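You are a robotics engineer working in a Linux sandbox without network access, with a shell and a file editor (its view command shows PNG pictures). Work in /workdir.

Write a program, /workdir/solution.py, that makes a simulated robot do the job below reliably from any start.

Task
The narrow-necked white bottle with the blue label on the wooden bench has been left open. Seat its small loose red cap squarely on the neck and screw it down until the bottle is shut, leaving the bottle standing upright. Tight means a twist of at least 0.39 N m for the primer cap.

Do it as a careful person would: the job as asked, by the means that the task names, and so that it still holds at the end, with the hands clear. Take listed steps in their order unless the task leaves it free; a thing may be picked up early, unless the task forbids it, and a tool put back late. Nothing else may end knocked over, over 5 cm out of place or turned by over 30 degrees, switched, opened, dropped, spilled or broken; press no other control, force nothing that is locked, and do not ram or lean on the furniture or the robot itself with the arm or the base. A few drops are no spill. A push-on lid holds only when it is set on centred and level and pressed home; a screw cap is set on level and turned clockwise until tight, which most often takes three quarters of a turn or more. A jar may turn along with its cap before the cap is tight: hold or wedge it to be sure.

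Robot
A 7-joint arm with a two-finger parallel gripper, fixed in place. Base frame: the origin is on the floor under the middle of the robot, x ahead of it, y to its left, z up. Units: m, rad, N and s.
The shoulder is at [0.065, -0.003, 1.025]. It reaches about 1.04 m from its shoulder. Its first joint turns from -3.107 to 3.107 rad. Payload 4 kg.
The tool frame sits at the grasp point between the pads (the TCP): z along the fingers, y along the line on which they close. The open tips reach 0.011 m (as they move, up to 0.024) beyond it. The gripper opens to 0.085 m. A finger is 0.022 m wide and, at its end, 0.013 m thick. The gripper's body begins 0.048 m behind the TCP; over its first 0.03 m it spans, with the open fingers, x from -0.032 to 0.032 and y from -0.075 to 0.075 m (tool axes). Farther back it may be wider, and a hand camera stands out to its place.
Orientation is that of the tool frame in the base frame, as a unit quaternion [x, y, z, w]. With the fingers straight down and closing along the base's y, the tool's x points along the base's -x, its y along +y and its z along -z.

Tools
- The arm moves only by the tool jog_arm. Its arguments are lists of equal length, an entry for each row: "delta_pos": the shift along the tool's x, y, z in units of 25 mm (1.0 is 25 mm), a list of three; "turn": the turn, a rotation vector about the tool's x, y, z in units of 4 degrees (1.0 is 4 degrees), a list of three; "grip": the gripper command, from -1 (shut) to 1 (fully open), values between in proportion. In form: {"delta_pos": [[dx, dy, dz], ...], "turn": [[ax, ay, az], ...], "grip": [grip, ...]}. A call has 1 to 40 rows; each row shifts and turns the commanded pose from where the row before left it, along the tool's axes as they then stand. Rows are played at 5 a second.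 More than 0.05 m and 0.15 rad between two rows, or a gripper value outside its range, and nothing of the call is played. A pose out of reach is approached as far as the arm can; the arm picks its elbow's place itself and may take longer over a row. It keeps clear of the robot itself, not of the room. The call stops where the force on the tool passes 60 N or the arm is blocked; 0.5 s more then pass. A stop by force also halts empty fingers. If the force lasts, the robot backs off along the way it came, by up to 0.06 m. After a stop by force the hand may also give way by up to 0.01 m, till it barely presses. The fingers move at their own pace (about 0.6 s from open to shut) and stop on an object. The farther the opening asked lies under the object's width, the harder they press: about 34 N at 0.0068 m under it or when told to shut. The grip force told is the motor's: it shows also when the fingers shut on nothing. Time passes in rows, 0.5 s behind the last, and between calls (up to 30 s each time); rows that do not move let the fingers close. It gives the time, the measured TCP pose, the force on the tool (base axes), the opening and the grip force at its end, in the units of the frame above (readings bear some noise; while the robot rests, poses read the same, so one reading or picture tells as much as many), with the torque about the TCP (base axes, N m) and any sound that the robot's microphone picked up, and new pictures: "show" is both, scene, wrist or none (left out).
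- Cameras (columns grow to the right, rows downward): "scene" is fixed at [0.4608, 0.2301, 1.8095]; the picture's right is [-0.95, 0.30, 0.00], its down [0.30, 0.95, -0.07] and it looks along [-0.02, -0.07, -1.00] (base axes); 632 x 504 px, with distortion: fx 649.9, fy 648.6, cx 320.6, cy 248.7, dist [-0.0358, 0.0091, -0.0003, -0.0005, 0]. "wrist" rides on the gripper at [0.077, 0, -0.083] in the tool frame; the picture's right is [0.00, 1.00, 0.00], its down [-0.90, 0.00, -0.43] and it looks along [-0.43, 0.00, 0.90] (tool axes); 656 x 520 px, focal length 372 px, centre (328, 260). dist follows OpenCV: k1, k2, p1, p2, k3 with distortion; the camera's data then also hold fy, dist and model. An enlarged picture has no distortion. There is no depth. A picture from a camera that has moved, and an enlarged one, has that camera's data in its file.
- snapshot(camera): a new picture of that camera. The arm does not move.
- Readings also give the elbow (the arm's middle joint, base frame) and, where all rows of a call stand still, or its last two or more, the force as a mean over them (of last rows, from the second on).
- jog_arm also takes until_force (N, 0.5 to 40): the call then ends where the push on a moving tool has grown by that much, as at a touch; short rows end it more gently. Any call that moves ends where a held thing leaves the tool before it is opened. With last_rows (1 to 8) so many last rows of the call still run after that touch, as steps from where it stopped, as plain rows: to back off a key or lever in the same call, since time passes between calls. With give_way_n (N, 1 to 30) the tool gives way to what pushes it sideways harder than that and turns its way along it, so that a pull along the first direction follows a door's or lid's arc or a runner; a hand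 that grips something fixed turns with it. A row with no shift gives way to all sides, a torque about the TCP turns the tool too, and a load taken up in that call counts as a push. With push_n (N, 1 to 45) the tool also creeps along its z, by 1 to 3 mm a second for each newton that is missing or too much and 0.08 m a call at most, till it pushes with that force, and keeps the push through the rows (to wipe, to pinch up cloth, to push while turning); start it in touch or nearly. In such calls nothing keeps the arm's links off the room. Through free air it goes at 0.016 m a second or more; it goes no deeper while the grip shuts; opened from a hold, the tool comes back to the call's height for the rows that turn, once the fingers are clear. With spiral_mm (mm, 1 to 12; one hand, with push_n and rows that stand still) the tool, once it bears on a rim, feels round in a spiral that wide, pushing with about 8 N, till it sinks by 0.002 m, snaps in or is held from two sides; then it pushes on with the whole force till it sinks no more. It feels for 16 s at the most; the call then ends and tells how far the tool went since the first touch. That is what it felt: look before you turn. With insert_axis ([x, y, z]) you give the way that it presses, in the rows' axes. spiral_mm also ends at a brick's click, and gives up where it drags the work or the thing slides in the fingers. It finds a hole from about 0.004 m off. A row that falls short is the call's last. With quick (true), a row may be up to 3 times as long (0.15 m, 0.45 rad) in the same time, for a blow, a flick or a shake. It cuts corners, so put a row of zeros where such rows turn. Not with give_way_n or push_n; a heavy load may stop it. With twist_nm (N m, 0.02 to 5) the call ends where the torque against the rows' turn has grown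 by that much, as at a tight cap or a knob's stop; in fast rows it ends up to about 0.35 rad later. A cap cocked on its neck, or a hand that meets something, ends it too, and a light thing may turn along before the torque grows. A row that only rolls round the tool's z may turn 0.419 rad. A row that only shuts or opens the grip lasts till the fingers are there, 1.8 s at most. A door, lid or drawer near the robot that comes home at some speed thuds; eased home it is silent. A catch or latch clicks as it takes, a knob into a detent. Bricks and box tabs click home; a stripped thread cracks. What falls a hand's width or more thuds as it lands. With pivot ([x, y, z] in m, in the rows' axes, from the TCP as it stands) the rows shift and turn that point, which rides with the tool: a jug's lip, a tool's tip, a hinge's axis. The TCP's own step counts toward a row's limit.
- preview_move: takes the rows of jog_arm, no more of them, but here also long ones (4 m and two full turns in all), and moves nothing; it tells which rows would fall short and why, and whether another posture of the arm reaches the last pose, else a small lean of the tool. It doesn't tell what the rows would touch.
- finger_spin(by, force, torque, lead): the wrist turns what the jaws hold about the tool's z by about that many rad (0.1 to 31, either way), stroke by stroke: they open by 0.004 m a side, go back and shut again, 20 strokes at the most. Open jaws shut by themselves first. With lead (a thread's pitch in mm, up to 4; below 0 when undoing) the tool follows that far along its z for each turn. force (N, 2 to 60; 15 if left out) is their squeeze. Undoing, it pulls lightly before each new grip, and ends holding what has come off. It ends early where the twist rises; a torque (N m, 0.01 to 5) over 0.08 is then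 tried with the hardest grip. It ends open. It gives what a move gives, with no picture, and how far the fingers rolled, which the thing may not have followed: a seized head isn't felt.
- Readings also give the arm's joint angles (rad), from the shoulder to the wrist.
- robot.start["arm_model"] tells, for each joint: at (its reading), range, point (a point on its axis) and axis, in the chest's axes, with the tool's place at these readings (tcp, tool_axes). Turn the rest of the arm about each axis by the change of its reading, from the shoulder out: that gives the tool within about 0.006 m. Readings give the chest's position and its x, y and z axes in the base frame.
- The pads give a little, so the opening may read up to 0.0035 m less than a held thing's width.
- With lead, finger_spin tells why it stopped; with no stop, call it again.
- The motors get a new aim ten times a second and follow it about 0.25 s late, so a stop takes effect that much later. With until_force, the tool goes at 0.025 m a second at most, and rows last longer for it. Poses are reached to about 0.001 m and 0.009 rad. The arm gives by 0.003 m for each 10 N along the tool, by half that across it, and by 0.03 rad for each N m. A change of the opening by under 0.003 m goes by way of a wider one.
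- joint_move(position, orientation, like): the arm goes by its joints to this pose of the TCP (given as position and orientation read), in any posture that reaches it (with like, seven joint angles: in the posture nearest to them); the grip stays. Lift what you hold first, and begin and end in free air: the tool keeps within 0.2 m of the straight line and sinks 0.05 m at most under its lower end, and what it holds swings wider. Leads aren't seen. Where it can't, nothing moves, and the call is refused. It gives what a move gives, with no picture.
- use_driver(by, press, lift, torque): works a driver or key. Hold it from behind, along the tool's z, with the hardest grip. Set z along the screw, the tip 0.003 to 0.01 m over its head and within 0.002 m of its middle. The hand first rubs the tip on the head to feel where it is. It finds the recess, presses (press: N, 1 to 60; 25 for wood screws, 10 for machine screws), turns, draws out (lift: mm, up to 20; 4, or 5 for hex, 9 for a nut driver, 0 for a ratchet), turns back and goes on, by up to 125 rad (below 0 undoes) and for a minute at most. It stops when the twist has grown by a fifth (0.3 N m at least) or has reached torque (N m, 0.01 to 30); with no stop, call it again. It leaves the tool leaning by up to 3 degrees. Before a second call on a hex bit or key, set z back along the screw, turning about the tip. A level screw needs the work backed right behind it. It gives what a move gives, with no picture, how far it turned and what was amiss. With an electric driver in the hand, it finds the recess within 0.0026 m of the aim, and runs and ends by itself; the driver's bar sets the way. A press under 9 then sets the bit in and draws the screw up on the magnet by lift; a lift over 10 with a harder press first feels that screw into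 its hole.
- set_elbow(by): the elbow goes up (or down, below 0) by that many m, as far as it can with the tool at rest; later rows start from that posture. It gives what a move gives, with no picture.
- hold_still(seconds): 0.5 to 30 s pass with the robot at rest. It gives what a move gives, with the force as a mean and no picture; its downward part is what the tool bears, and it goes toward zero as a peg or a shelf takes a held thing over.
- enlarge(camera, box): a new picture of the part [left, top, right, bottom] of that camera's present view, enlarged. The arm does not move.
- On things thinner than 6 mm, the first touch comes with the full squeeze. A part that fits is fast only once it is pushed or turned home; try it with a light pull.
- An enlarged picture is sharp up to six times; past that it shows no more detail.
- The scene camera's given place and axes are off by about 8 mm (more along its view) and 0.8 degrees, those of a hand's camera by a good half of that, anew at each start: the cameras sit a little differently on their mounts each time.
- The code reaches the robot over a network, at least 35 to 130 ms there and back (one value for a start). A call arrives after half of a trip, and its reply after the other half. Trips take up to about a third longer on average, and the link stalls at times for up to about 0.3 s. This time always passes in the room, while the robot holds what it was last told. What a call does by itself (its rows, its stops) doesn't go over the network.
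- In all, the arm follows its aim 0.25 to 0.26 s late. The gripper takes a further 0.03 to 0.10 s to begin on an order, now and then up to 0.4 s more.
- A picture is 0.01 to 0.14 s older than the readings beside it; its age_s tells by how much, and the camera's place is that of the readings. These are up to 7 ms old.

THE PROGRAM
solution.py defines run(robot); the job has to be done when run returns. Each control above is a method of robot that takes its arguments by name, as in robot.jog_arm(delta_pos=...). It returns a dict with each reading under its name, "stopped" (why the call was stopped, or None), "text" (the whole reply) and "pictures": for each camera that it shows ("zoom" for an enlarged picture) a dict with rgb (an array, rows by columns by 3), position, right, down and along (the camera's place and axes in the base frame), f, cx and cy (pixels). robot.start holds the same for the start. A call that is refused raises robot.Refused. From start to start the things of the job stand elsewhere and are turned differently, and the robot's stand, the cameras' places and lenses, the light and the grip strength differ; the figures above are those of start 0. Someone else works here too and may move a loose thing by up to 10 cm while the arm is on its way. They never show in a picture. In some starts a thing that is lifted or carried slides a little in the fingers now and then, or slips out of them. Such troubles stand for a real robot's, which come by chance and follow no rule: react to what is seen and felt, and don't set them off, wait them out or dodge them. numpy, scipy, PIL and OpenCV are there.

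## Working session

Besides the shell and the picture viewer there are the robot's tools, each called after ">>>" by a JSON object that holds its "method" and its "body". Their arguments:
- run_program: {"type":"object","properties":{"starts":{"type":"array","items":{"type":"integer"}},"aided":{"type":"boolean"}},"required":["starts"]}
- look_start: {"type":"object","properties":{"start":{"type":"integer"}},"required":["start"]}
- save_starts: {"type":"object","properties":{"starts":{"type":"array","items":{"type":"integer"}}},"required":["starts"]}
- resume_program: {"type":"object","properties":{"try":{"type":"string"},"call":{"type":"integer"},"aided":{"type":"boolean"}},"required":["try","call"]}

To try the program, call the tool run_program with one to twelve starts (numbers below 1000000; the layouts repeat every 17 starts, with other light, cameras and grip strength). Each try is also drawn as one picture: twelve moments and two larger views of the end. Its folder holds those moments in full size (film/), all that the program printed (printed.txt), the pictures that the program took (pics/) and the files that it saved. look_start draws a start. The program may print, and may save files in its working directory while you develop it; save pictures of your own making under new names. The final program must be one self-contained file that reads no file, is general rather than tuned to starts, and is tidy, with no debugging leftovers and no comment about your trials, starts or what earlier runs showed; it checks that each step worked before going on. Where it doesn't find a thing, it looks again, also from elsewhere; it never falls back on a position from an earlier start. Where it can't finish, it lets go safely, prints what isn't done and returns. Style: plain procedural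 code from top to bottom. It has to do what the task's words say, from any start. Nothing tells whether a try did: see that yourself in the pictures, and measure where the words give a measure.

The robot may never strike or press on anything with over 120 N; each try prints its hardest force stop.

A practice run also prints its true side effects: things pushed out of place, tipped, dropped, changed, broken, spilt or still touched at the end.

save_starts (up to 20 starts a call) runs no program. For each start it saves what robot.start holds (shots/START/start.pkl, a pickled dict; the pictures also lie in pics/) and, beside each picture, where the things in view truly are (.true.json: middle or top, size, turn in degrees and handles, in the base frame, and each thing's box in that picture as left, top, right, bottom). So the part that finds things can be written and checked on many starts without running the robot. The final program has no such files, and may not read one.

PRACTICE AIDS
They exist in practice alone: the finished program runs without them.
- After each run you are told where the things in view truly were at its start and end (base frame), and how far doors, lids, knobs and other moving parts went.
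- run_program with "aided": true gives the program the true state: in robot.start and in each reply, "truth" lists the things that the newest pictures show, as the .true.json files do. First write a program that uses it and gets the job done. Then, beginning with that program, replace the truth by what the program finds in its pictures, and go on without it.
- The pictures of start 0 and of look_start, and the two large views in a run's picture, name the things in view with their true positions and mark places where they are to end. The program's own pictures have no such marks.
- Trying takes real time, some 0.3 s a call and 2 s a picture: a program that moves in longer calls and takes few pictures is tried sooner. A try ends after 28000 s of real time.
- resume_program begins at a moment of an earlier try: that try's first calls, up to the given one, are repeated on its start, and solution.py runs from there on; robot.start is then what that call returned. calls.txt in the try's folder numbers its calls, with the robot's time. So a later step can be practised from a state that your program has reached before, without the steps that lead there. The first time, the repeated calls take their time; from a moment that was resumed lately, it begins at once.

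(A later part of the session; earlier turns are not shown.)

>>> {"method": "run_program", "body": {"starts": [16,0,1,2,3,5,6,7], "aided": true}}

```text
start 16: the program ran to its end; ended at 276 s after 190 calls; force stops 0; side effects: none; picture: runs/012_start16/film.png
truly, at the start (base frame, m): primer bottle middle [0.597, 0.372, 0.934], turned -21.0 degrees; primer cap middle [0.587, 0.276, 0.858], turned -45.0 degrees
truly, at the end (base frame, m): primer bottle middle [0.593, 0.371, 0.934], turned -75.0 degrees; primer cap middle [0.593, 0.371, 1.014], turned 7.0 degrees; roughed shoe middle [0.861, 0.391, 0.998], turned -135.0 degrees; rubber stamp middle [0.693, 0.453, 0.889], turned -45.0 degrees; cement pot middle [0.622, 0.524, 0.875], turned -45.0 degrees; wiping rag middle [0.754, 0.213, 0.851]; measuring beaker middle [0.404, 0.588, 0.897], turned -45.0 degrees; jar lid middle [0.77, 0.672, 0.924], turned -45.0 degrees
truly, parts that move: bench scale tare button slides from 0 (shut) to 2 (open) mm: -0 at the start, -0 to -0 on the way, -0 at the end
1.0456] yaw=128.4 lean=[1.  0.7] F=[-0.03, -0.24, 16.34] T=[-0.02, 0.05, 0.0] w=0.0073 g=0.0 J=[0.61, 0.95, 0.01, 0.35, -0.01, 1.82, -1.5]
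    !! stops so far: 4 STOPPED= None
182 tighten>ease>nudge  t=264.7 p=[0.5939, 0.3716, 1.0454] yaw=128.4 lean=[0.9 0.5] F=[0.61, 0.33, 28.38] T=[0.0, 0.04, 0.02] w=0.0073 g=0.7 J=[0.61, 0.96, 0.01, 0.34, -0.01, 1.83, -1.5]
    !! stops so far: 4 STOPPED= None
183 tighten>ease>nudge  t=266.1 p=[0.5941, 0.3716, 1.0453] yaw=128.4 lean=[0.7 0.6] F=[0.13, -0.58, 35.82] T=[-0.04, 0.07, -0.02] w=0.0073 g=0.4 J=[0.61, 0.96, 0.01, 0.32, -0.01, 1.84, -1.5]
    !! stops so far: 4 STOPPED= None
184 tighten>ease>nudge  t=267.4 p=[0.5942, 0.3717, 1.045] yaw=128.4 lean=[0.5 0.4] F=[0.19, -0.11, 42.24] T=[-0.06, 0.04, 0.0] w=0.0073 g=0.6 J=[0.61, 0.98, 0.01, 0.29, -0.01, 1.86, -1.5]
    !! stops so far: 4 STOPPED= None
185 tighten>ease>nudge  t=268.8 p=[0.5939, 0.3716, 1.0449] yaw=128.4 lean=[0.4 0.2] F=[1.37, 1.32, 46.92] T=[0.03, 0.0, -0.02] w=0.0077 g=2.2 J=[0.61, 0.98, 0.01, 0.28, -0.01, 1.87, -1.5]
    !! stops so far: 4 STOPPED= None
186 tighten>twist {'twist_nm': 0.44} t=271.6 p=[0.5937, 0.3714, 1.0451] yaw=114.3 lean=[0.4 0.3] F=[-0.7, -1.6, 46.7] T=[-0.05, 0.02, 0.33] w=0.0077 g=1.3 J=[0.61, 0.98, 0.04, 0.29, -0.03, 1.87, -1.75]
    !! stops so far: 4 STOPPED= None
187 tighten>twist {'twist_nm': 0.05} t=272.4 p=[0.5936, 0.3716, 1.0458] yaw=113.7 lean=[0.4 0.3] F=[0.0, -0.5, 3.2] T=[-0.01, 0.05, 0.02] w=0.0072 g=0.6 J=[0.61, 0.97, 0.04, 0.3, -0.04, 1.87, -1.76]
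    !! stops so far: 4 | stopped in row 2: the torque grew by the amount asked; the commanded pose is now the measured one STOPPED= stopped in row 2: the torque grew by the amount asked; the commanded pose is now the measured one
188 tighten>rise>move  t=273.6 p=[0.5934, 0.3724, 1.0761] yaw=113.6 lean=[8.6 6.1] F=[0.4, -0.7, 0.6] T=[-0.02, 0.0, -0.02] w=0.0072 g=0.0 J=[0.62, 0.74, 0.04, 0.7, -0.03, 1.52, -1.75]
    !! stops so far: 4 STOPPED= None
189 tighten>set_opening  t=275.0 p=[0.5934, 0.3722, 1.0752] yaw=113.6 lean=[8.5 6.2] F=[-0.04, -0.04, -0.24] T=[0.04, -0.04, 0.03] w=0.0548 g=0.2 J=[0.62, 0.74, 0.04, 0.7, -0.03, 1.52, -1.75]
    !! stops so far: 4 STOPPED= None
Not done: the cap is on, but the twist that makes it tight was not reached.
190 withdraw>rise>move  t=276.4 p=[0.5933, 0.3729, 1.1898] yaw=113.6 lean=[17.8 12.7] F=[-0.4, -0.2, 0.3] T=[-0.03, 0.02, 0.03] w=0.0548 g=0.0 J=[0.62, 0.59, 0.04, 0.65, -0.03, 1.51, -1.75]
    !! stops so far: 4 STOPPED= None

start 0: the program ran to its end; ended at 168 s after 112 calls; force stops 0; side effects: none; picture: runs/012_start0/film.png
truly, at the start (base frame, m): primer bottle middle [0.512, 0.235, 0.934], turned 42.0 degrees; right-foot shoe sole middle [0.271, 0.561, 0.86], turned -42.0 degrees
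truly, at the end (base frame, m): primer bottle middle [0.514, 0.238, 0.934], turned 30.0 degrees; primer cap middle [0.514, 0.238, 1.014], turned 50.0 degrees; measuring beaker middle [0.53, 0.53, 0.897], turned -45.0 degrees; rubber stamp middle [0.728, 0.417, 0.889], turned -45.0 degrees; cement pot middle [0.657, 0.488, 0.875], turned -45.0 degrees; wiping rag middle [0.789, 0.178, 0.851]; roughed shoe middle [0.897, 0.356, 0.998], turned -135.0 degrees
53.2 p=[0.5136, 0.2369, 1.0452] yaw=105.5 lean=[0.1 0.2] F=[-1.11, -0.14, 51.67] T=[0.02, 0.08, -0.01] w=0.0074 g=0.6 J=[0.85, 0.54, 0.67, 1.22, -0.33, 1.48, -1.52]
102 tighten>ease>nudge  t=154.6 p=[0.5134, 0.2369, 1.0452] yaw=105.5 lean=[0.3 0. ] F=[-1.12, -0.19, 53.26] T=[-0.05, 0.06, 0.0] w=0.0074 g=1.2 J=[0.85, 0.54, 0.67, 1.23, -0.33, 1.48, -1.52]
103 tighten>ease>nudge  t=156.0 p=[0.5135, 0.2369, 1.0452] yaw=105.5 lean=[0.3 0. ] F=[-0.94, -0.27, 53.22] T=[-0.06, 0.07, -0.01] w=0.0074 g=0.5 J=[0.85, 0.54, 0.67, 1.23, -0.33, 1.48, -1.52]
104 tighten>ease>nudge  t=157.4 p=[0.5135, 0.2366, 1.0452] yaw=105.7 lean=[-0.   0.2] F=[0.09, 0.88, 54.55] T=[0.02, -0.03, -0.02] w=0.0074 g=1.0 J=[0.85, 0.54, 0.67, 1.22, -0.33, 1.49, -1.52]
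105 tighten>twist {'twist_nm': 0.44} t=160.3 p=[0.5142, 0.2373, 1.0458] yaw=95.3 lean=[0.1 0.2] F=[-1.2, 0.6, 2.8] T=[0.01, -0.03, 0.03] w=0.0071 g=0.1 J=[0.87, 0.55, 0.71, 1.22, -0.35, 1.49, -1.69]
    !! stopped in row 6: the torque grew by the amount asked; the commanded pose is now the measured one STOPPED= stopped in row 6: the torque grew by the amount asked; the commanded pose is now the measured one
106 tighten>rise>move  t=161.3 p=[0.5147, 0.237, 1.0756] yaw=94.9 lean=[0.1 0.2] F=[-0.4, -0.6, -0.9] T=[-0.03, -0.02, -0.02] w=0.0071 g=0.1 J=[0.86, 0.54, 0.71, 1.13, -0.34, 1.58, -1.71]
107 tighten>set_opening  t=162.7 p=[0.5147, 0.237, 1.0755] yaw=94.9 lean=[0.1 0.2] F=[0.0, -0.11, 0.13] T=[0.02, -0.02, 0.0] w=0.0548 g=0.0 J=[0.85, 0.54, 0.71, 1.13, -0.34, 1.58, -1.7]
108 see_capped_neck>travel>move  t=164.3 p=[0.509, 0.2824, 1.0799] yaw=94.9 lean=[ 0.  -0.2] F=[0.13, 0.07, 0.18] T=[0.0, -0.01, 0.02] w=0.0548 g=0.1 J=[0.9, 0.59, 0.69, 1.03, -0.36, 1.63, -1.8]
109 over_capped_neck>see_capped_neck>close_up enlarge TRUE [('bottle', [0.514, 0.238, 0.934], 30.0, 0), ('cap', [0.514, 0.238, 1.014], 50.0, 0)]
110 see_capped_neck>travel>move  t=166.0 p=[0.5123, 0.237, 1.0778] yaw=94.9 lean=[-0.2 -0. ] F=[-0.23, -0.31, -0.23] T=[0.03, 0.01, -0.03] w=0.0548 g=0.0 J=[0.85, 0.53, 0.7, 1.13, -0.33, 1.59, -1.71]
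111 over_capped_neck>see_capped_neck>close_up enlarge TRUE [('bottle', [0.514, 0.238, 0.934], 30.0, 0), ('cap', [0.514, 0.238, 1.014], 50.0, 0)]
DEV capped [0.5131 0.2369 1.0157] over mouth [ 0.29 -0.02 -2.55] 0.12
Done: the cap is on and tight.
112 withdraw>rise>move  t=167.5 p=[0.5132, 0.2368, 1.1917] yaw=94.9 lean=[-0.2 -0. ] F=[-0.8, 0.0, 0.2] T=[0.0, 0.02, -0.05] w=0.0548 g=0.1 J=[0.72, 0.58, 0.68, 0.65, -0.38, 1.99, -1.77]

start 1: the program ran to its end; ended at 192 s after 151 calls; force stops 0; side effects: none; picture: runs/012_start1/film.png
truly, at the start (base frame, m): primer bottle middle [0.46, 0.321, 0.934], turned -97.0 degrees; primer cap middle [0.587, 0.205, 0.858], turned -45.0 degrees
truly, at the end (base frame, m): primer bottle middle [0.46, 0.321, 0.934], turned -97.0 degrees; primer cap middle [0.587, 0.206, 0.858], turned -45.0 degrees; roughed shoe middle [0.861, 0.32, 0.998], turned -135.0 degrees; rubber stamp middle [0.693, 0.382, 0.889], turned -45.0 degrees; wiping rag middle [0.754, 0.143, 0.851]; cement pot middle [0.622, 0.453, 0.875], turned -45.0 degrees; ink pad middle [0.848, 0.043, 0.858], turned -45.0 degrees
truly, parts that move: bench scale tare button slides from 0 (shut) to 2 (open) mm: -0 at the start, -0 to -0 on the way, -0 at the end; bench supply switch turns from 0 (shut) to 90 (open) degrees: 90 at the start, 90 to 90 on the way, 90 at the end

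    !! stops so far: 1 STOPPED= None
143 seat_cap>lower_onto_neck>nudge  t=171.3 p=[0.461, 0.3213, 1.061] yaw=23.6 lean=[4.1 6.6] F=[0.01, -0.09, 0.11] T=[0.01, -0.04, -0.01] w=0.0316 g=35.9 J=[3.05, -0.77, 1.67, 1.34, 0.8, 1.54, 2.3]
    !! stops so far: 1 STOPPED= None
144 seat_cap>lower_onto_neck>nudge  t=172.7 p=[0.4609, 0.3214, 1.0599] yaw=23.6 lean=[4.1 6.6] F=[-0.13, 0.04, -0.32] T=[-0.04, 0.04, 0.0] w=0.0316 g=35.8 J=[3.05, -0.77, 1.67, 1.35, 0.8, 1.53, 2.3]
    !! stops so far: 1 STOPPED= None
145 seat_cap>lower_onto_neck>nudge  t=174.1 p=[0.4616, 0.3216, 1.0592] yaw=23.6 lean=[4.1 6.6] F=[-0.03, 0.16, -0.08] T=[0.0, 0.0, -0.02] w=0.0316 g=36.6 J=[3.05, -0.77, 1.67, 1.35, 0.8, 1.53, 2.3]
    !! stops so far: 1 STOPPED= None
146 seat_cap>lower_onto_neck>nudge  t=175.5 p=[0.4616, 0.3216, 1.0579] yaw=23.6 lean=[4.1 6.6] F=[-0.1, -0.28, -0.1] T=[-0.01, 0.0, 0.0] w=0.0316 g=36.0 J=[3.05, -0.77, 1.67, 1.35, 0.8, 1.53, 2.3]
    !! stops so far: 1 STOPPED= None
DEV lowered -16.8 [-0.1  -0.28 -0.1 ] [0.4614 0.3214 1.0411]
Not done: the cap does not go onto the neck.
147 travel>rise>move  t=176.7 p=[0.4634, 0.3208, 1.0848] yaw=23.1 lean=[4.5 7.1] F=[-0.4, -1.2, 0.3] T=[0.02, -0.01, 0.0] w=0.0316 g=35.8 J=[3.06, -0.76, 1.63, 1.29, 0.8, 1.59, 2.3]
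    !! stops so far: 1 STOPPED= None
148 withdraw>travel>move  t=178.9 p=[0.5866, 0.2048, 1.0935] yaw=24.1 lean=[4.  6.1] F=[0.28, -0.46, 0.07] T=[0.01, 0.02, -0.01] w=0.0316 g=36.1 J=[2.92, -0.88, 1.64, 1.0, 0.92, 1.76, 2.7]
    !! stops so far: 1 STOPPED= None
149 withdraw>move {'until_force': 4} t=188.5 p=[0.588, 0.207, 0.8761] yaw=24.1 lean=[4.  6.1] F=[-0.7, -0.1, 1.6] T=[-0.01, -0.02, 0.0] w=0.0316 g=35.5 J=[2.83, -1.11, 1.77, 1.46, 1.1, 1.32, 2.49]
    !! stops so far: 1 | stopped in row 6: the force on the tool changed by as much as was asked; the commanded pose now lies on the row's line, as far along as the tool got STOPPED= stopped in row 6: the force on the tool changed by as much as was asked; the commanded pose now lies on the row's line, as far along as the tool got
150 withdraw>set_opening  t=189.7 p=[0.588, 0.206, 0.8759] yaw=24.1 lean=[4.  6.1] F=[-0.05, -0.17, 0.33] T=[-0.02, 0.0, -0.01] w=0.0557 g=0.1 J=[2.83, -1.11, 1.77, 1.46, 1.1, 1.32, 2.49]
    !! stops so far: 1 STOPPED= None
151 withdraw>rise>move  t=192.3 p=[0.5888, 0.2048, 1.1843] yaw=23.9 lean=[5.9 7.2] F=[0.2, 0.3, 0.9] T=[0.0, 0.01, 0.0] w=0.0557 g=0.0 J=[3.06, -0.78, 1.7, 0.66, 0.92, 1.94, 2.84]
    !! stops so far: 1 STOPPED= None

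start 2: the program ran to its end; ended at 174 s after 112 calls; force stops 0; side effects: none; picture: runs/012_start2/film.png
truly, at the start (base frame, m): primer bottle middle [0.389, 0.397, 0.934], turned 52.0 degrees; right-foot shoe sole middle [0.2, 0.491, 0.86], turned -42.0 degrees
truly, at the end (base frame, m): primer bottle middle [0.388, 0.397, 0.934], turned 49.0 degrees; primer cap middle [0.388, 0.397, 1.014], turned 89.0 degrees; measuring beaker middle [0.436, 0.483, 0.897], turned -45.0 degrees; cement pot middle [0.587, 0.417, 0.875], turned -45.0 degrees; right-foot shoe sole middle [0.2, 0.491, 0.86], turned -42.0 degrees; bench scale tare button middle [0.473, 0.622, 0.869], slid to -0.0 (shut 0.0, open 0.002); rubber stamp middle [0.658, 0.346, 0.889], turned -45.0 degrees
truly, parts that move: bench scale tare button slides from 0 (shut) to 2 (open) mm: -0 at the start, -0 to -0 on the way, -0 at the end
.5 p=[0.3882, 0.3964, 1.045] yaw=123.0 lean=[0.  0.3] F=[-0.84, 0.41, 53.23] T=[0.0, 0.05, 0.03] w=0.0081 g=1.0 J=[1.36, 0.6, 0.91, 1.22, -0.47, 1.53, -1.51]
102 tighten>ease>nudge  t=160.9 p=[0.3883, 0.3967, 1.045] yaw=123.0 lean=[0.1 0.1] F=[-1.0, -0.15, 53.29] T=[0.01, 0.06, -0.03] w=0.0081 g=1.2 J=[1.35, 0.6, 0.91, 1.21, -0.47, 1.53, -1.52]
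103 tighten>ease>nudge  t=162.2 p=[0.3883, 0.3969, 1.0449] yaw=123.0 lean=[ 0.1 -0.1] F=[-0.53, -0.38, 53.23] T=[0.02, 0.04, 0.02] w=0.0081 g=1.0 J=[1.35, 0.61, 0.91, 1.21, -0.47, 1.54, -1.52]
104 tighten>ease>nudge  t=163.6 p=[0.3882, 0.3969, 1.0449] yaw=123.0 lean=[ 0.1 -0.1] F=[0.18, -0.39, 55.09] T=[-0.02, 0.03, -0.03] w=0.0081 g=0.8 J=[1.36, 0.61, 0.91, 1.21, -0.46, 1.54, -1.52]
105 tighten>twist {'twist_nm': 0.44} t=166.6 p=[0.3894, 0.3977, 1.0458] yaw=113.3 lean=[ 0.1 -0.1] F=[0.4, 0.7, 3.0] T=[-0.02, -0.02, 0.01] w=0.0077 g=0.4 J=[1.36, 0.61, 0.94, 1.2, -0.48, 1.55, -1.67]
    !! stopped in row 6: the torque grew by the amount asked; the commanded pose is now the measured one STOPPED= stopped in row 6: the torque grew by the amount asked; the commanded pose is now the measured one
106 tighten>rise>move  t=167.6 p=[0.3891, 0.3981, 1.0768] yaw=113.1 lean=[-0.1 -0.1] F=[0.4, -0.9, 0.2] T=[0.03, -0.02, 0.0] w=0.0077 g=0.0 J=[1.35, 0.6, 0.94, 1.12, -0.47, 1.64, -1.7]
107 tighten>set_opening  t=168.9 p=[0.389, 0.3981, 1.077] yaw=113.1 lean=[-0.1 -0.1] F=[-0.09, -0.01, 0.09] T=[-0.02, 0.01, 0.03] w=0.0555 g=0.1 J=[1.35, 0.6, 0.94, 1.11, -0.47, 1.64, -1.7]
108 see_capped_neck>travel>move  t=170.5 p=[0.3699, 0.4393, 1.077] yaw=113.2 lean=[-0.1 -0.1] F=[-0.41, 0.15, 0.23] T=[-0.03, -0.03, 0.01] w=0.0555 g=0.0 J=[1.37, 0.65, 0.92, 1.02, -0.5, 1.68, -1.79]
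109 over_capped_neck>see_capped_neck>close_up enlarge TRUE [('bottle', [0.388, 0.397, 0.934], 49.0, 0), ('cap', [0.388, 0.397, 1.014], 89.0, 0)]
110 see_capped_neck>travel>move  t=172.2 p=[0.3867, 0.3963, 1.0779] yaw=113.2 lean=[-0.1 -0.1] F=[0.32, -0.23, 0.23] T=[-0.01, 0.0, 0.03] w=0.0555 g=0.1 J=[1.35, 0.6, 0.95, 1.12, -0.47, 1.64, -1.7]
111 over_capped_neck>see_capped_neck>close_up enlarge TRUE [('bottle', [0.388, 0.397, 0.934], 49.0, 0), ('cap', [0.388, 0.397, 1.014], 89.0, 0)]
DEV capped [0.3886 0.3976 1.0141] over mouth [ 0.75  0.08 -3.81] 0.06
Done: the cap is on and tight.
112 withdraw>rise>move  t=173.7 p=[0.388, 0.3964, 1.1909] yaw=113.1 lean=[ 0.1 -0.2] F=[-1.1, -0.2, -0.3] T=[-0.03, -0.02, 0.02] w=0.0555 g=0.1 J=[1.18, 0.62, 0.9, 0.64, -0.52, 2.03, -1.8]

start 3: the program ran to its end; ended at 146 s after 101 calls; force stops 0; side effects: none; picture: runs/012_start3/film.png
truly, at the start (base frame, m): primer bottle middle [0.479, 0.202, 0.934], turned 89.0 degrees; primer cap middle [0.622, 0.17, 0.858], turned -45.0 degrees
truly, at the end (base frame, m): primer bottle middle [0.478, 0.201, 0.934], turned 83.0 degrees; primer cap middle [0.478, 0.201, 1.014], turned 64.0 degrees; rubber stamp middle [0.728, 0.347, 0.889], turned -45.0 degrees; cement pot middle [0.657, 0.417, 0.875], turned -45.0 degrees
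781, 0.2012, 1.0451] yaw=146.0 lean=[ 0.1 -0.1] F=[-0.4, -0.76, 52.09] T=[-0.03, 0.03, 0.01] w=0.008 g=1.1 J=[2.92, -0.55, 2.07, 1.41, 0.48, 1.46, -1.43]
91 tighten>ease>nudge  t=133.8 p=[0.4778, 0.2012, 1.0452] yaw=146.0 lean=[ 0.2 -0.2] F=[0.36, -0.53, 53.89] T=[0.0, -0.01, 0.01] w=0.008 g=0.8 J=[2.92, -0.55, 2.06, 1.41, 0.48, 1.46, -1.43]
92 tighten>ease>nudge  t=135.1 p=[0.4778, 0.2012, 1.0451] yaw=146.0 lean=[ 0.1 -0. ] F=[0.55, -0.83, 53.85] T=[-0.04, -0.03, 0.0] w=0.008 g=0.8 J=[2.91, -0.55, 2.06, 1.41, 0.48, 1.46, -1.43]
93 tighten>ease>nudge  t=136.5 p=[0.4778, 0.2007, 1.0451] yaw=146.0 lean=[0.1 0.2] F=[-0.07, -0.02, 55.58] T=[0.0, -0.05, 0.04] w=0.008 g=1.2 J=[2.91, -0.55, 2.06, 1.42, 0.48, 1.46, -1.43]
94 tighten>twist {'twist_nm': 0.44} t=139.3 p=[0.4785, 0.2013, 1.0457] yaw=135.8 lean=[0. 0.] F=[-0.4, -1.4, 4.7] T=[-0.06, -0.02, 0.01] w=0.0078 g=0.1 J=[2.92, -0.54, 2.1, 1.41, 0.46, 1.45, -1.59]
    !! stopped in row 6: the torque grew by the amount asked; the commanded pose is now the measured one STOPPED= stopped in row 6: the torque grew by the amount asked; the commanded pose is now the measured one
95 tighten>rise>move  t=140.3 p=[0.4783, 0.2015, 1.0759] yaw=135.7 lean=[-0.1  0. ] F=[-0.6, 0.3, -0.8] T=[0.01, -0.05, -0.01] w=0.0078 g=0.0 J=[2.93, -0.52, 2.08, 1.33, 0.45, 1.54, -1.57]
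96 tighten>set_opening  t=141.6 p=[0.4784, 0.2015, 1.0759] yaw=135.7 lean=[-0.1  0. ] F=[0.29, -0.07, -0.12] T=[-0.01, -0.01, -0.01] w=0.0552 g=0.0 J=[2.93, -0.52, 2.08, 1.33, 0.45, 1.54, -1.57]
97 see_capped_neck>travel>move  t=143.2 p=[0.4463, 0.2323, 1.0776] yaw=135.7 lean=[-0.1  0. ] F=[-0.06, 0.06, -0.18] T=[0.03, 0.02, -0.01] w=0.0552 g=0.0 J=[2.99, -0.48, 2.08, 1.37, 0.42, 1.52, -1.65]
98 over_capped_neck>see_capped_neck>close_up enlarge TRUE [('bottle', [0.478, 0.201, 0.934], 83.0, 0), ('cap', [0.478, 0.201, 1.014], 64.0, 0)]
99 see_capped_neck>travel>move  t=144.9 p=[0.4781, 0.2007, 1.0766] yaw=135.7 lean=[-0.1  0. ] F=[0.16, -0.32, -0.23] T=[0.01, -0.01, -0.01] w=0.0552 g=0.0 J=[2.93, -0.52, 2.08, 1.33, 0.45, 1.54, -1.57]
100 over_capped_neck>see_capped_neck>close_up enlarge TRUE [('bottle', [0.478, 0.201, 0.934], 83.0, 0), ('cap', [0.478, 0.201, 1.014], 64.0, 0)]
DEV capped [0.478  0.2014 1.0122] over mouth [-0.15  0.67 -4.93] 0.06
Done: the cap is on and tight.
101 withdraw>rise>move  t=146.4 p=[0.477, 0.2003, 1.1893] yaw=135.7 lean=[-0.1  0. ] F=[-0.1, 0.1, -0.3] T=[-0.01, -0.01, 0.01] w=0.0552 g=0.2 J=[3.05, -0.51, 2.08, 0.93, 0.47, 1.9, -1.51]

start 5: the program ran to its end; ended at 121 s after 102 calls; force stops 0; side effects: none; picture: runs/012_start5/film.png
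truly, at the start (base frame, m): primer bottle middle [0.275, 0.335, 0.934], turned -136.0 degrees; primer cap middle [0.516, 0.205, 0.858], turned -45.0 degrees
truly, at the end (base frame, m): primer bottle middle [0.275, 0.335, 0.934], turned -136.0 degrees; primer cap middle [0.575, 0.274, 0.858], turned -84.0 degrees; rubber stamp middle [0.622, 0.382, 0.889], turned -45.0 degrees; roughed shoe middle [0.79, 0.32, 0.998], turned -135.0 degrees; wiping rag middle [0.683, 0.143, 0.851]; cement pot middle [0.551, 0.453, 0.875], turned -45.0 degrees; measuring beaker middle [0.419, 0.501, 0.897], turned -45.0 degrees; ink pad middle [0.778, 0.043, 0.858], turned -45.0 degrees; jar lid middle [0.7, 0.601, 0.924], turned -45.0 degrees; bench supply switch middle [0.82, 0.531, 0.915], turned to 90.0 degrees (shut 0.0, open 90.0); tack jar middle [0.7, 0.601, 0.889], turned -45.0 degrees; solvent spray middle [0.99, 0.311, 0.961], turned -45.0 degrees
truly, parts that move: bench supply switch turns from 0 (shut) to 90 (open) degrees: 90 at the start, 90 to 90 on the way, 90 at the end; rougher switch turns from 0 (shut) to 60 (open) degrees: 0 at the start, 0 to 0 on the way, 0 at the end
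ar as the arm can: row 1 (row 1: joint 1 at its end (1 is at the shoulder); short by 0.02 m and 0.0 rad) STOPPED= None
94 pick_cap>travel>move  t=109.7 p=[0.5784, 0.2653, 1.0433] yaw=26.4 lean=[4.7 3.1] F=[-1.3, -0.3, 0.7] T=[0.01, -0.02, -0.02] w=0.0852 g=0.1 J=[3.06, -0.95, 1.64, 1.06, 1.03, 1.71, 2.58]
    !! out of reach, approached as far as the arm can: row 1 (row 1: joint 1 at its end (1 is at the shoulder); short by 0.026 m and 0.052 rad) STOPPED= None
95 put_cap_on>pick_cap>snapshot snapshot TRUE [('bottle', [0.275, 0.335, 0.934], -136.0, 0), ('cap', [0.575, 0.274, 0.858], -84.0, 180)]
96 cap_in_view>see_loose_cap>close_up enlarge TRUE [('bottle', [0.275, 0.335, 0.934], -136.0, 0), ('cap', [0.575, 0.274, 0.858], -84.0, 180)]
DEV loose cap [0.5773 0.2745 0.8568] [0. 0. 1.] 0.39
97 put_cap_on>pick_cap>move {'until_force': 4} t=114.8 p=[0.5787, 0.2692, 0.9494] yaw=27.3 lean=[2.  1.2] F=[0.7, -0.2, -0.5] T=[0.0, 0.03, 0.0] w=0.0552 g=0.1 J=[3.06, -1.09, 1.68, 1.19, 1.1, 1.62, 2.52]
    !! out of reach, approached as far as the arm can: row 3 (row 3: joint 1 at its end (1 is at the shoulder); short by 0.012 m and 0.017 rad) STOPPED= None
98 pick_cap>see_loose_cap>close_up enlarge TRUE [('bottle', [0.275, 0.335, 0.934], -136.0, 0), ('cap', [0.575, 0.274, 0.858], -84.0, 180)]
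DEV loose cap [0.5756 0.2749 0.8568] [0. 0. 1.] 0.29
99 pick_cap>grip_cap>move {'until_force': 5} t=116.8 p=[0.5808, 0.2703, 0.9326] yaw=27.3 lean=[1.4 1.4] F=[1.1, -0.1, 0.2] T=[0.02, -0.01, -0.04] w=0.0552 g=0.1 J=[3.06, -1.14, 1.64, 1.2, 1.15, 1.63, 2.5]
    !! out of reach, approached as far as the arm can: row 5 (row 5: joint 1 at its end (1 is at the shoulder); short by 0.004 m and 0.017 rad) STOPPED= None
100 pick_cap>grip_cap>set_opening  t=118.2 p=[0.5808, 0.2703, 0.9328] yaw=27.3 lean=[1.5 1.3] F=[-0.12, -0.03, 0.2] T=[0.0, 0.0, 0.03] w=0.0 g=25.9 J=[3.06, -1.14, 1.64, 1.2, 1.15, 1.63, 2.5]
101 pick_cap>grip_cap>set_opening  t=119.7 p=[0.5808, 0.2703, 0.9328] yaw=27.3 lean=[1.5 1.3] F=[-0.01, 0.0, 0.0] T=[0.03, -0.02, 0.02] w=0.0553 g=0.1 J=[3.06, -1.14, 1.64, 1.2, 1.15, 1.63, 2.5]
Not done: the cap could not be brought to the bottle.
102 withdraw>rise>move  t=121.0 p=[0.5808, 0.2705, 1.0173] yaw=27.3 lean=[4.5 2.7] F=[0.1, -0.3, -0.7] T=[-0.02, 0.01, -0.01] w=0.0553 g=0.0 J=[3.06, -0.98, 1.67, 1.1, 1.04, 1.67, 2.57]
    !! out of reach, approached as far as the arm can: row 3 (row 3: joint 1 at its end (1 is at the shoulder); short by 0.023 m and 0.017 rad) STOPPED= None

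start 6: the program ran to its end; ended at 128 s after 133 calls; force stops 0; side effects: none; picture: runs/012_start6/film.png
truly, at the start (base frame, m): primer bottle middle [0.515, 0.299, 0.934], turned -45.0 degrees; primer cap middle [0.658, 0.205, 0.858], turned -45.0 degrees
truly, at the end (base frame, m): primer bottle middle [0.515, 0.299, 0.934], turned -45.0 degrees; roughed shoe middle [0.932, 0.32, 0.998], turned -135.0 degrees; primer cap middle [0.76, 0.236, 0.858], turned -21.0 degrees; wiping rag middle [0.824, 0.143, 0.851]; solvent spray trigger middle [1.111, 0.332, 1.028], turned to -0.0 degrees (shut 0.0, open 20.0); ink pad middle [0.919, 0.043, 0.858], turned -45.0 degrees
truly, parts that move: bench supply switch turns from 0 (shut) to 90 (open) degrees: 90 at the start, 90 to 90 on the way, 90 at the end; solvent spray trigger turns from 0 (shut) to 20 (open) degrees: -0 at the start, -0 to -0 on the way, -0 at the end
 0.5, 0.0] T=[-0.02, 0.01, -0.03] w=0.0855 g=0.0 J=[3.06, -0.93, 1.69, 0.7, 1.22, 1.48, 2.09]
    !! out of reach, approached as far as the arm can: row 1 (row 1: joint 1 at its end (1 is at the shoulder); short by 0.006 m and 0.07 rad) STOPPED= None
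125 put_cap_on>pick_cap>snapshot snapshot TRUE [('bottle', [0.515, 0.299, 0.934], -45.0, 0), ('cap', [0.76, 0.236, 0.858], -21.0, 0)]
126 cap_in_view>see_loose_cap>close_up enlarge TRUE [('bottle', [0.515, 0.299, 0.934], -45.0, 0), ('cap', [0.76, 0.236, 0.858], -21.0, 0)]
DEV loose cap [0.7581 0.2366 0.8609] [0. 0. 1.] 0.11
127 put_cap_on>pick_cap>move {'until_force': 4} t=121.2 p=[0.7588, 0.2227, 1.1357] yaw=-22.1 lean=[26.5  9.8] F=[0.4, 0.0, -0.5] T=[-0.02, 0.0, -0.02] w=0.055 g=0.1 J=[3.06, -0.94, 1.69, 0.71, 1.22, 1.48, 2.09]
    !! out of reach, approached as far as the arm can: row 1 (row 1: joint 1 at its end (1 is at the shoulder); short by 0.023 m and 0.07 rad) STOPPED= None
128 pick_cap>see_loose_cap>close_up enlarge TRUE [('bottle', [0.515, 0.299, 0.934], -45.0, 0), ('cap', [0.76, 0.236, 0.858], -21.0, 0)]
DEV loose cap [0.7584 0.2368 0.8609] [0. 0. 1.] 0.1
129 pick_cap>grip_cap>move {'until_force': 5} t=122.7 p=[0.7575, 0.2225, 1.1221] yaw=-20.6 lean=[25.6  9.1] F=[0.3, -0.5, 0.6] T=[0.01, 0.0, 0.0] w=0.055 g=0.1 J=[3.06, -0.98, 1.61, 0.72, 1.31, 1.52, 2.1]
    !! out of reach, approached as far as the arm can: row 4 (row 4: joint 1 at its end (1 is at the shoulder); short by 0.003 m and 0.017 rad) STOPPED= None
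130 pick_cap>grip_cap>move {'until_force': 5} t=123.7 p=[0.76, 0.2212, 1.1181] yaw=-20.2 lean=[25.2  9.6] F=[-0.2, -0.3, 0.1] T=[-0.01, -0.01, 0.02] w=0.055 g=0.1 J=[3.05, -1.0, 1.56, 0.71, 1.34, 1.53, 2.11]
    !! out of reach, approached as far as the arm can: row 2 (row 2: joint 1 at its end (1 is at the shoulder); short by 0.005 m and 0.017 rad) STOPPED= None
131 pick_cap>grip_cap>set_opening  t=125.3 p=[0.7599, 0.2212, 1.1182] yaw=-20.3 lean=[24.9  9.3] F=[0.07, -0.05, 0.09] T=[0.0, 0.01, -0.03] w=0.0 g=35.3 J=[3.06, -1.0, 1.57, 0.7, 1.34, 1.54, 2.12]
132 pick_cap>grip_cap>set_opening  t=126.6 p=[0.7599, 0.2212, 1.1182] yaw=-20.3 lean=[24.9  9.3] F=[-0.02, 0.04, -0.17] T=[-0.02, 0.01, 0.0] w=0.0548 g=0.1 J=[3.06, -1.0, 1.57, 0.7, 1.34, 1.54, 2.12]
Not done: the cap could not be brought to the bottle.
133 withdraw>rise>move  t=127.9 p=[0.7599, 0.2221, 1.195] yaw=-20.1 lean=[30.9 11.1] F=[-0.1, 0.3, -0.1] T=[-0.01, 0.01, 0.0] w=0.0548 g=0.1 J=[3.06, -0.89, 1.62, 0.66, 1.27, 1.48, 2.15]

start 7: the program ran to its end; ended at 164 s after 108 calls; force stops 0; side effects: none; picture: runs/012_start7/film.png
truly, at the start (base frame, m): primer bottle middle [0.375, 0.297, 0.934], turned 97.0 degrees; right-foot shoe sole middle [0.2, 0.561, 0.86], turned -42.0 degrees; measuring beaker middle [0.384, 0.606, 0.897], turned -45.0 degrees
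truly, at the end (base frame, m): primer bottle middle [0.373, 0.294, 0.934], turned 92.0 degrees; primer cap middle [0.373, 0.294, 1.014], turned 72.0 degrees; measuring beaker middle [0.384, 0.606, 0.897], turned -45.0 degrees; cement pot middle [0.587, 0.488, 0.875], turned -45.0 degrees; rubber stamp middle [0.658, 0.417, 0.889], turned -45.0 degrees
truly, parts that move: bench supply switch turns from 0 (shut) to 90 (open) degrees: 90 at the start, 90 to 90 on the way, 90 at the end
se>nudge  t=149.1 p=[0.3732, 0.2924, 1.045] yaw=115.5 lean=[0.3 0.2] F=[-1.2, -0.33, 52.43] T=[0.01, 0.11, 0.0] w=0.0076 g=0.7 J=[1.41, 0.38, 0.96, 1.54, -0.32, 1.38, -1.55]
98 tighten>ease>nudge  t=150.5 p=[0.3732, 0.2924, 1.045] yaw=115.5 lean=[0.3 0.3] F=[-1.28, -0.49, 54.44] T=[-0.04, 0.1, 0.0] w=0.0076 g=0.9 J=[1.41, 0.38, 0.96, 1.54, -0.32, 1.38, -1.55]
99 tighten>ease>nudge  t=151.9 p=[0.3731, 0.2922, 1.045] yaw=115.5 lean=[-0.   0.2] F=[0.29, 0.75, 53.94] T=[0.02, 0.01, 0.01] w=0.0076 g=0.8 J=[1.4, 0.39, 0.96, 1.53, -0.32, 1.39, -1.55]
100 tighten>ease>nudge  t=153.3 p=[0.3731, 0.2922, 1.045] yaw=115.5 lean=[-0.   0.2] F=[-0.2, 0.61, 54.02] T=[0.05, 0.01, -0.02] w=0.0076 g=0.7 J=[1.4, 0.39, 0.96, 1.53, -0.32, 1.39, -1.55]
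101 tighten>twist {'twist_nm': 0.44} t=156.3 p=[0.3739, 0.2929, 1.0459] yaw=106.0 lean=[ 0.  -0.2] F=[-0.7, -0.7, 4.4] T=[0.09, 0.0, 0.0] w=0.0071 g=0.0 J=[1.42, 0.4, 1.0, 1.52, -0.33, 1.4, -1.7]
    !! stopped in row 6: the torque grew by the amount asked; the commanded pose is now the measured one STOPPED= stopped in row 6: the torque grew by the amount asked; the commanded pose is now the measured one
102 tighten>rise>move  t=157.3 p=[0.3735, 0.2933, 1.0753] yaw=105.8 lean=[ 0.  -0.3] F=[0.6, -0.3, -0.1] T=[-0.01, 0.0, 0.01] w=0.0071 g=0.0 J=[1.42, 0.38, 1.0, 1.45, -0.31, 1.49, -1.73]
103 tighten>set_opening  t=158.7 p=[0.3735, 0.2934, 1.0753] yaw=105.8 lean=[ 0.  -0.3] F=[0.07, 0.0, 0.1] T=[0.05, 0.01, 0.04] w=0.0548 g=0.1 J=[1.42, 0.38, 1.0, 1.45, -0.31, 1.49, -1.73]
104 see_capped_neck>travel>move  t=160.3 p=[0.3614, 0.336, 1.0773] yaw=105.7 lean=[ 0.  -0.2] F=[0.09, 0.3, -0.26] T=[-0.03, -0.02, 0.03] w=0.0548 g=0.0 J=[1.45, 0.43, 0.97, 1.37, -0.35, 1.52, -1.8]
105 over_capped_neck>see_capped_neck>close_up enlarge TRUE [('bottle', [0.373, 0.294, 0.934], 92.0, 0), ('cap', [0.373, 0.294, 1.014], 72.0, 0)]
106 see_capped_neck>travel>move  t=162.1 p=[0.3729, 0.2928, 1.0769] yaw=105.8 lean=[-0.1  0.2] F=[-0.19, -0.43, -0.37] T=[0.0, 0.03, 0.0] w=0.0548 g=0.1 J=[1.43, 0.38, 1.02, 1.45, -0.32, 1.49, -1.72]
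107 over_capped_neck>see_capped_neck>close_up enlarge TRUE [('bottle', [0.373, 0.294, 0.934], 92.0, 0), ('cap', [0.373, 0.294, 1.014], 72.0, 0)]
DEV capped [0.3734 0.2936 1.0129] over mouth [ 0.34  0.34 -3.86] 0.07
Done: the cap is on and tight.
108 withdraw>rise>move  t=163.6 p=[0.3722, 0.2934, 1.1887] yaw=105.8 lean=[-0.   0.2] F=[-0.2, 0.0, 0.1] T=[-0.02, 0.0, 0.01] w=0.0548 g=0.0 J=[1.34, 0.37, 1.0, 1.08, -0.32, 1.84, -1.76]
```

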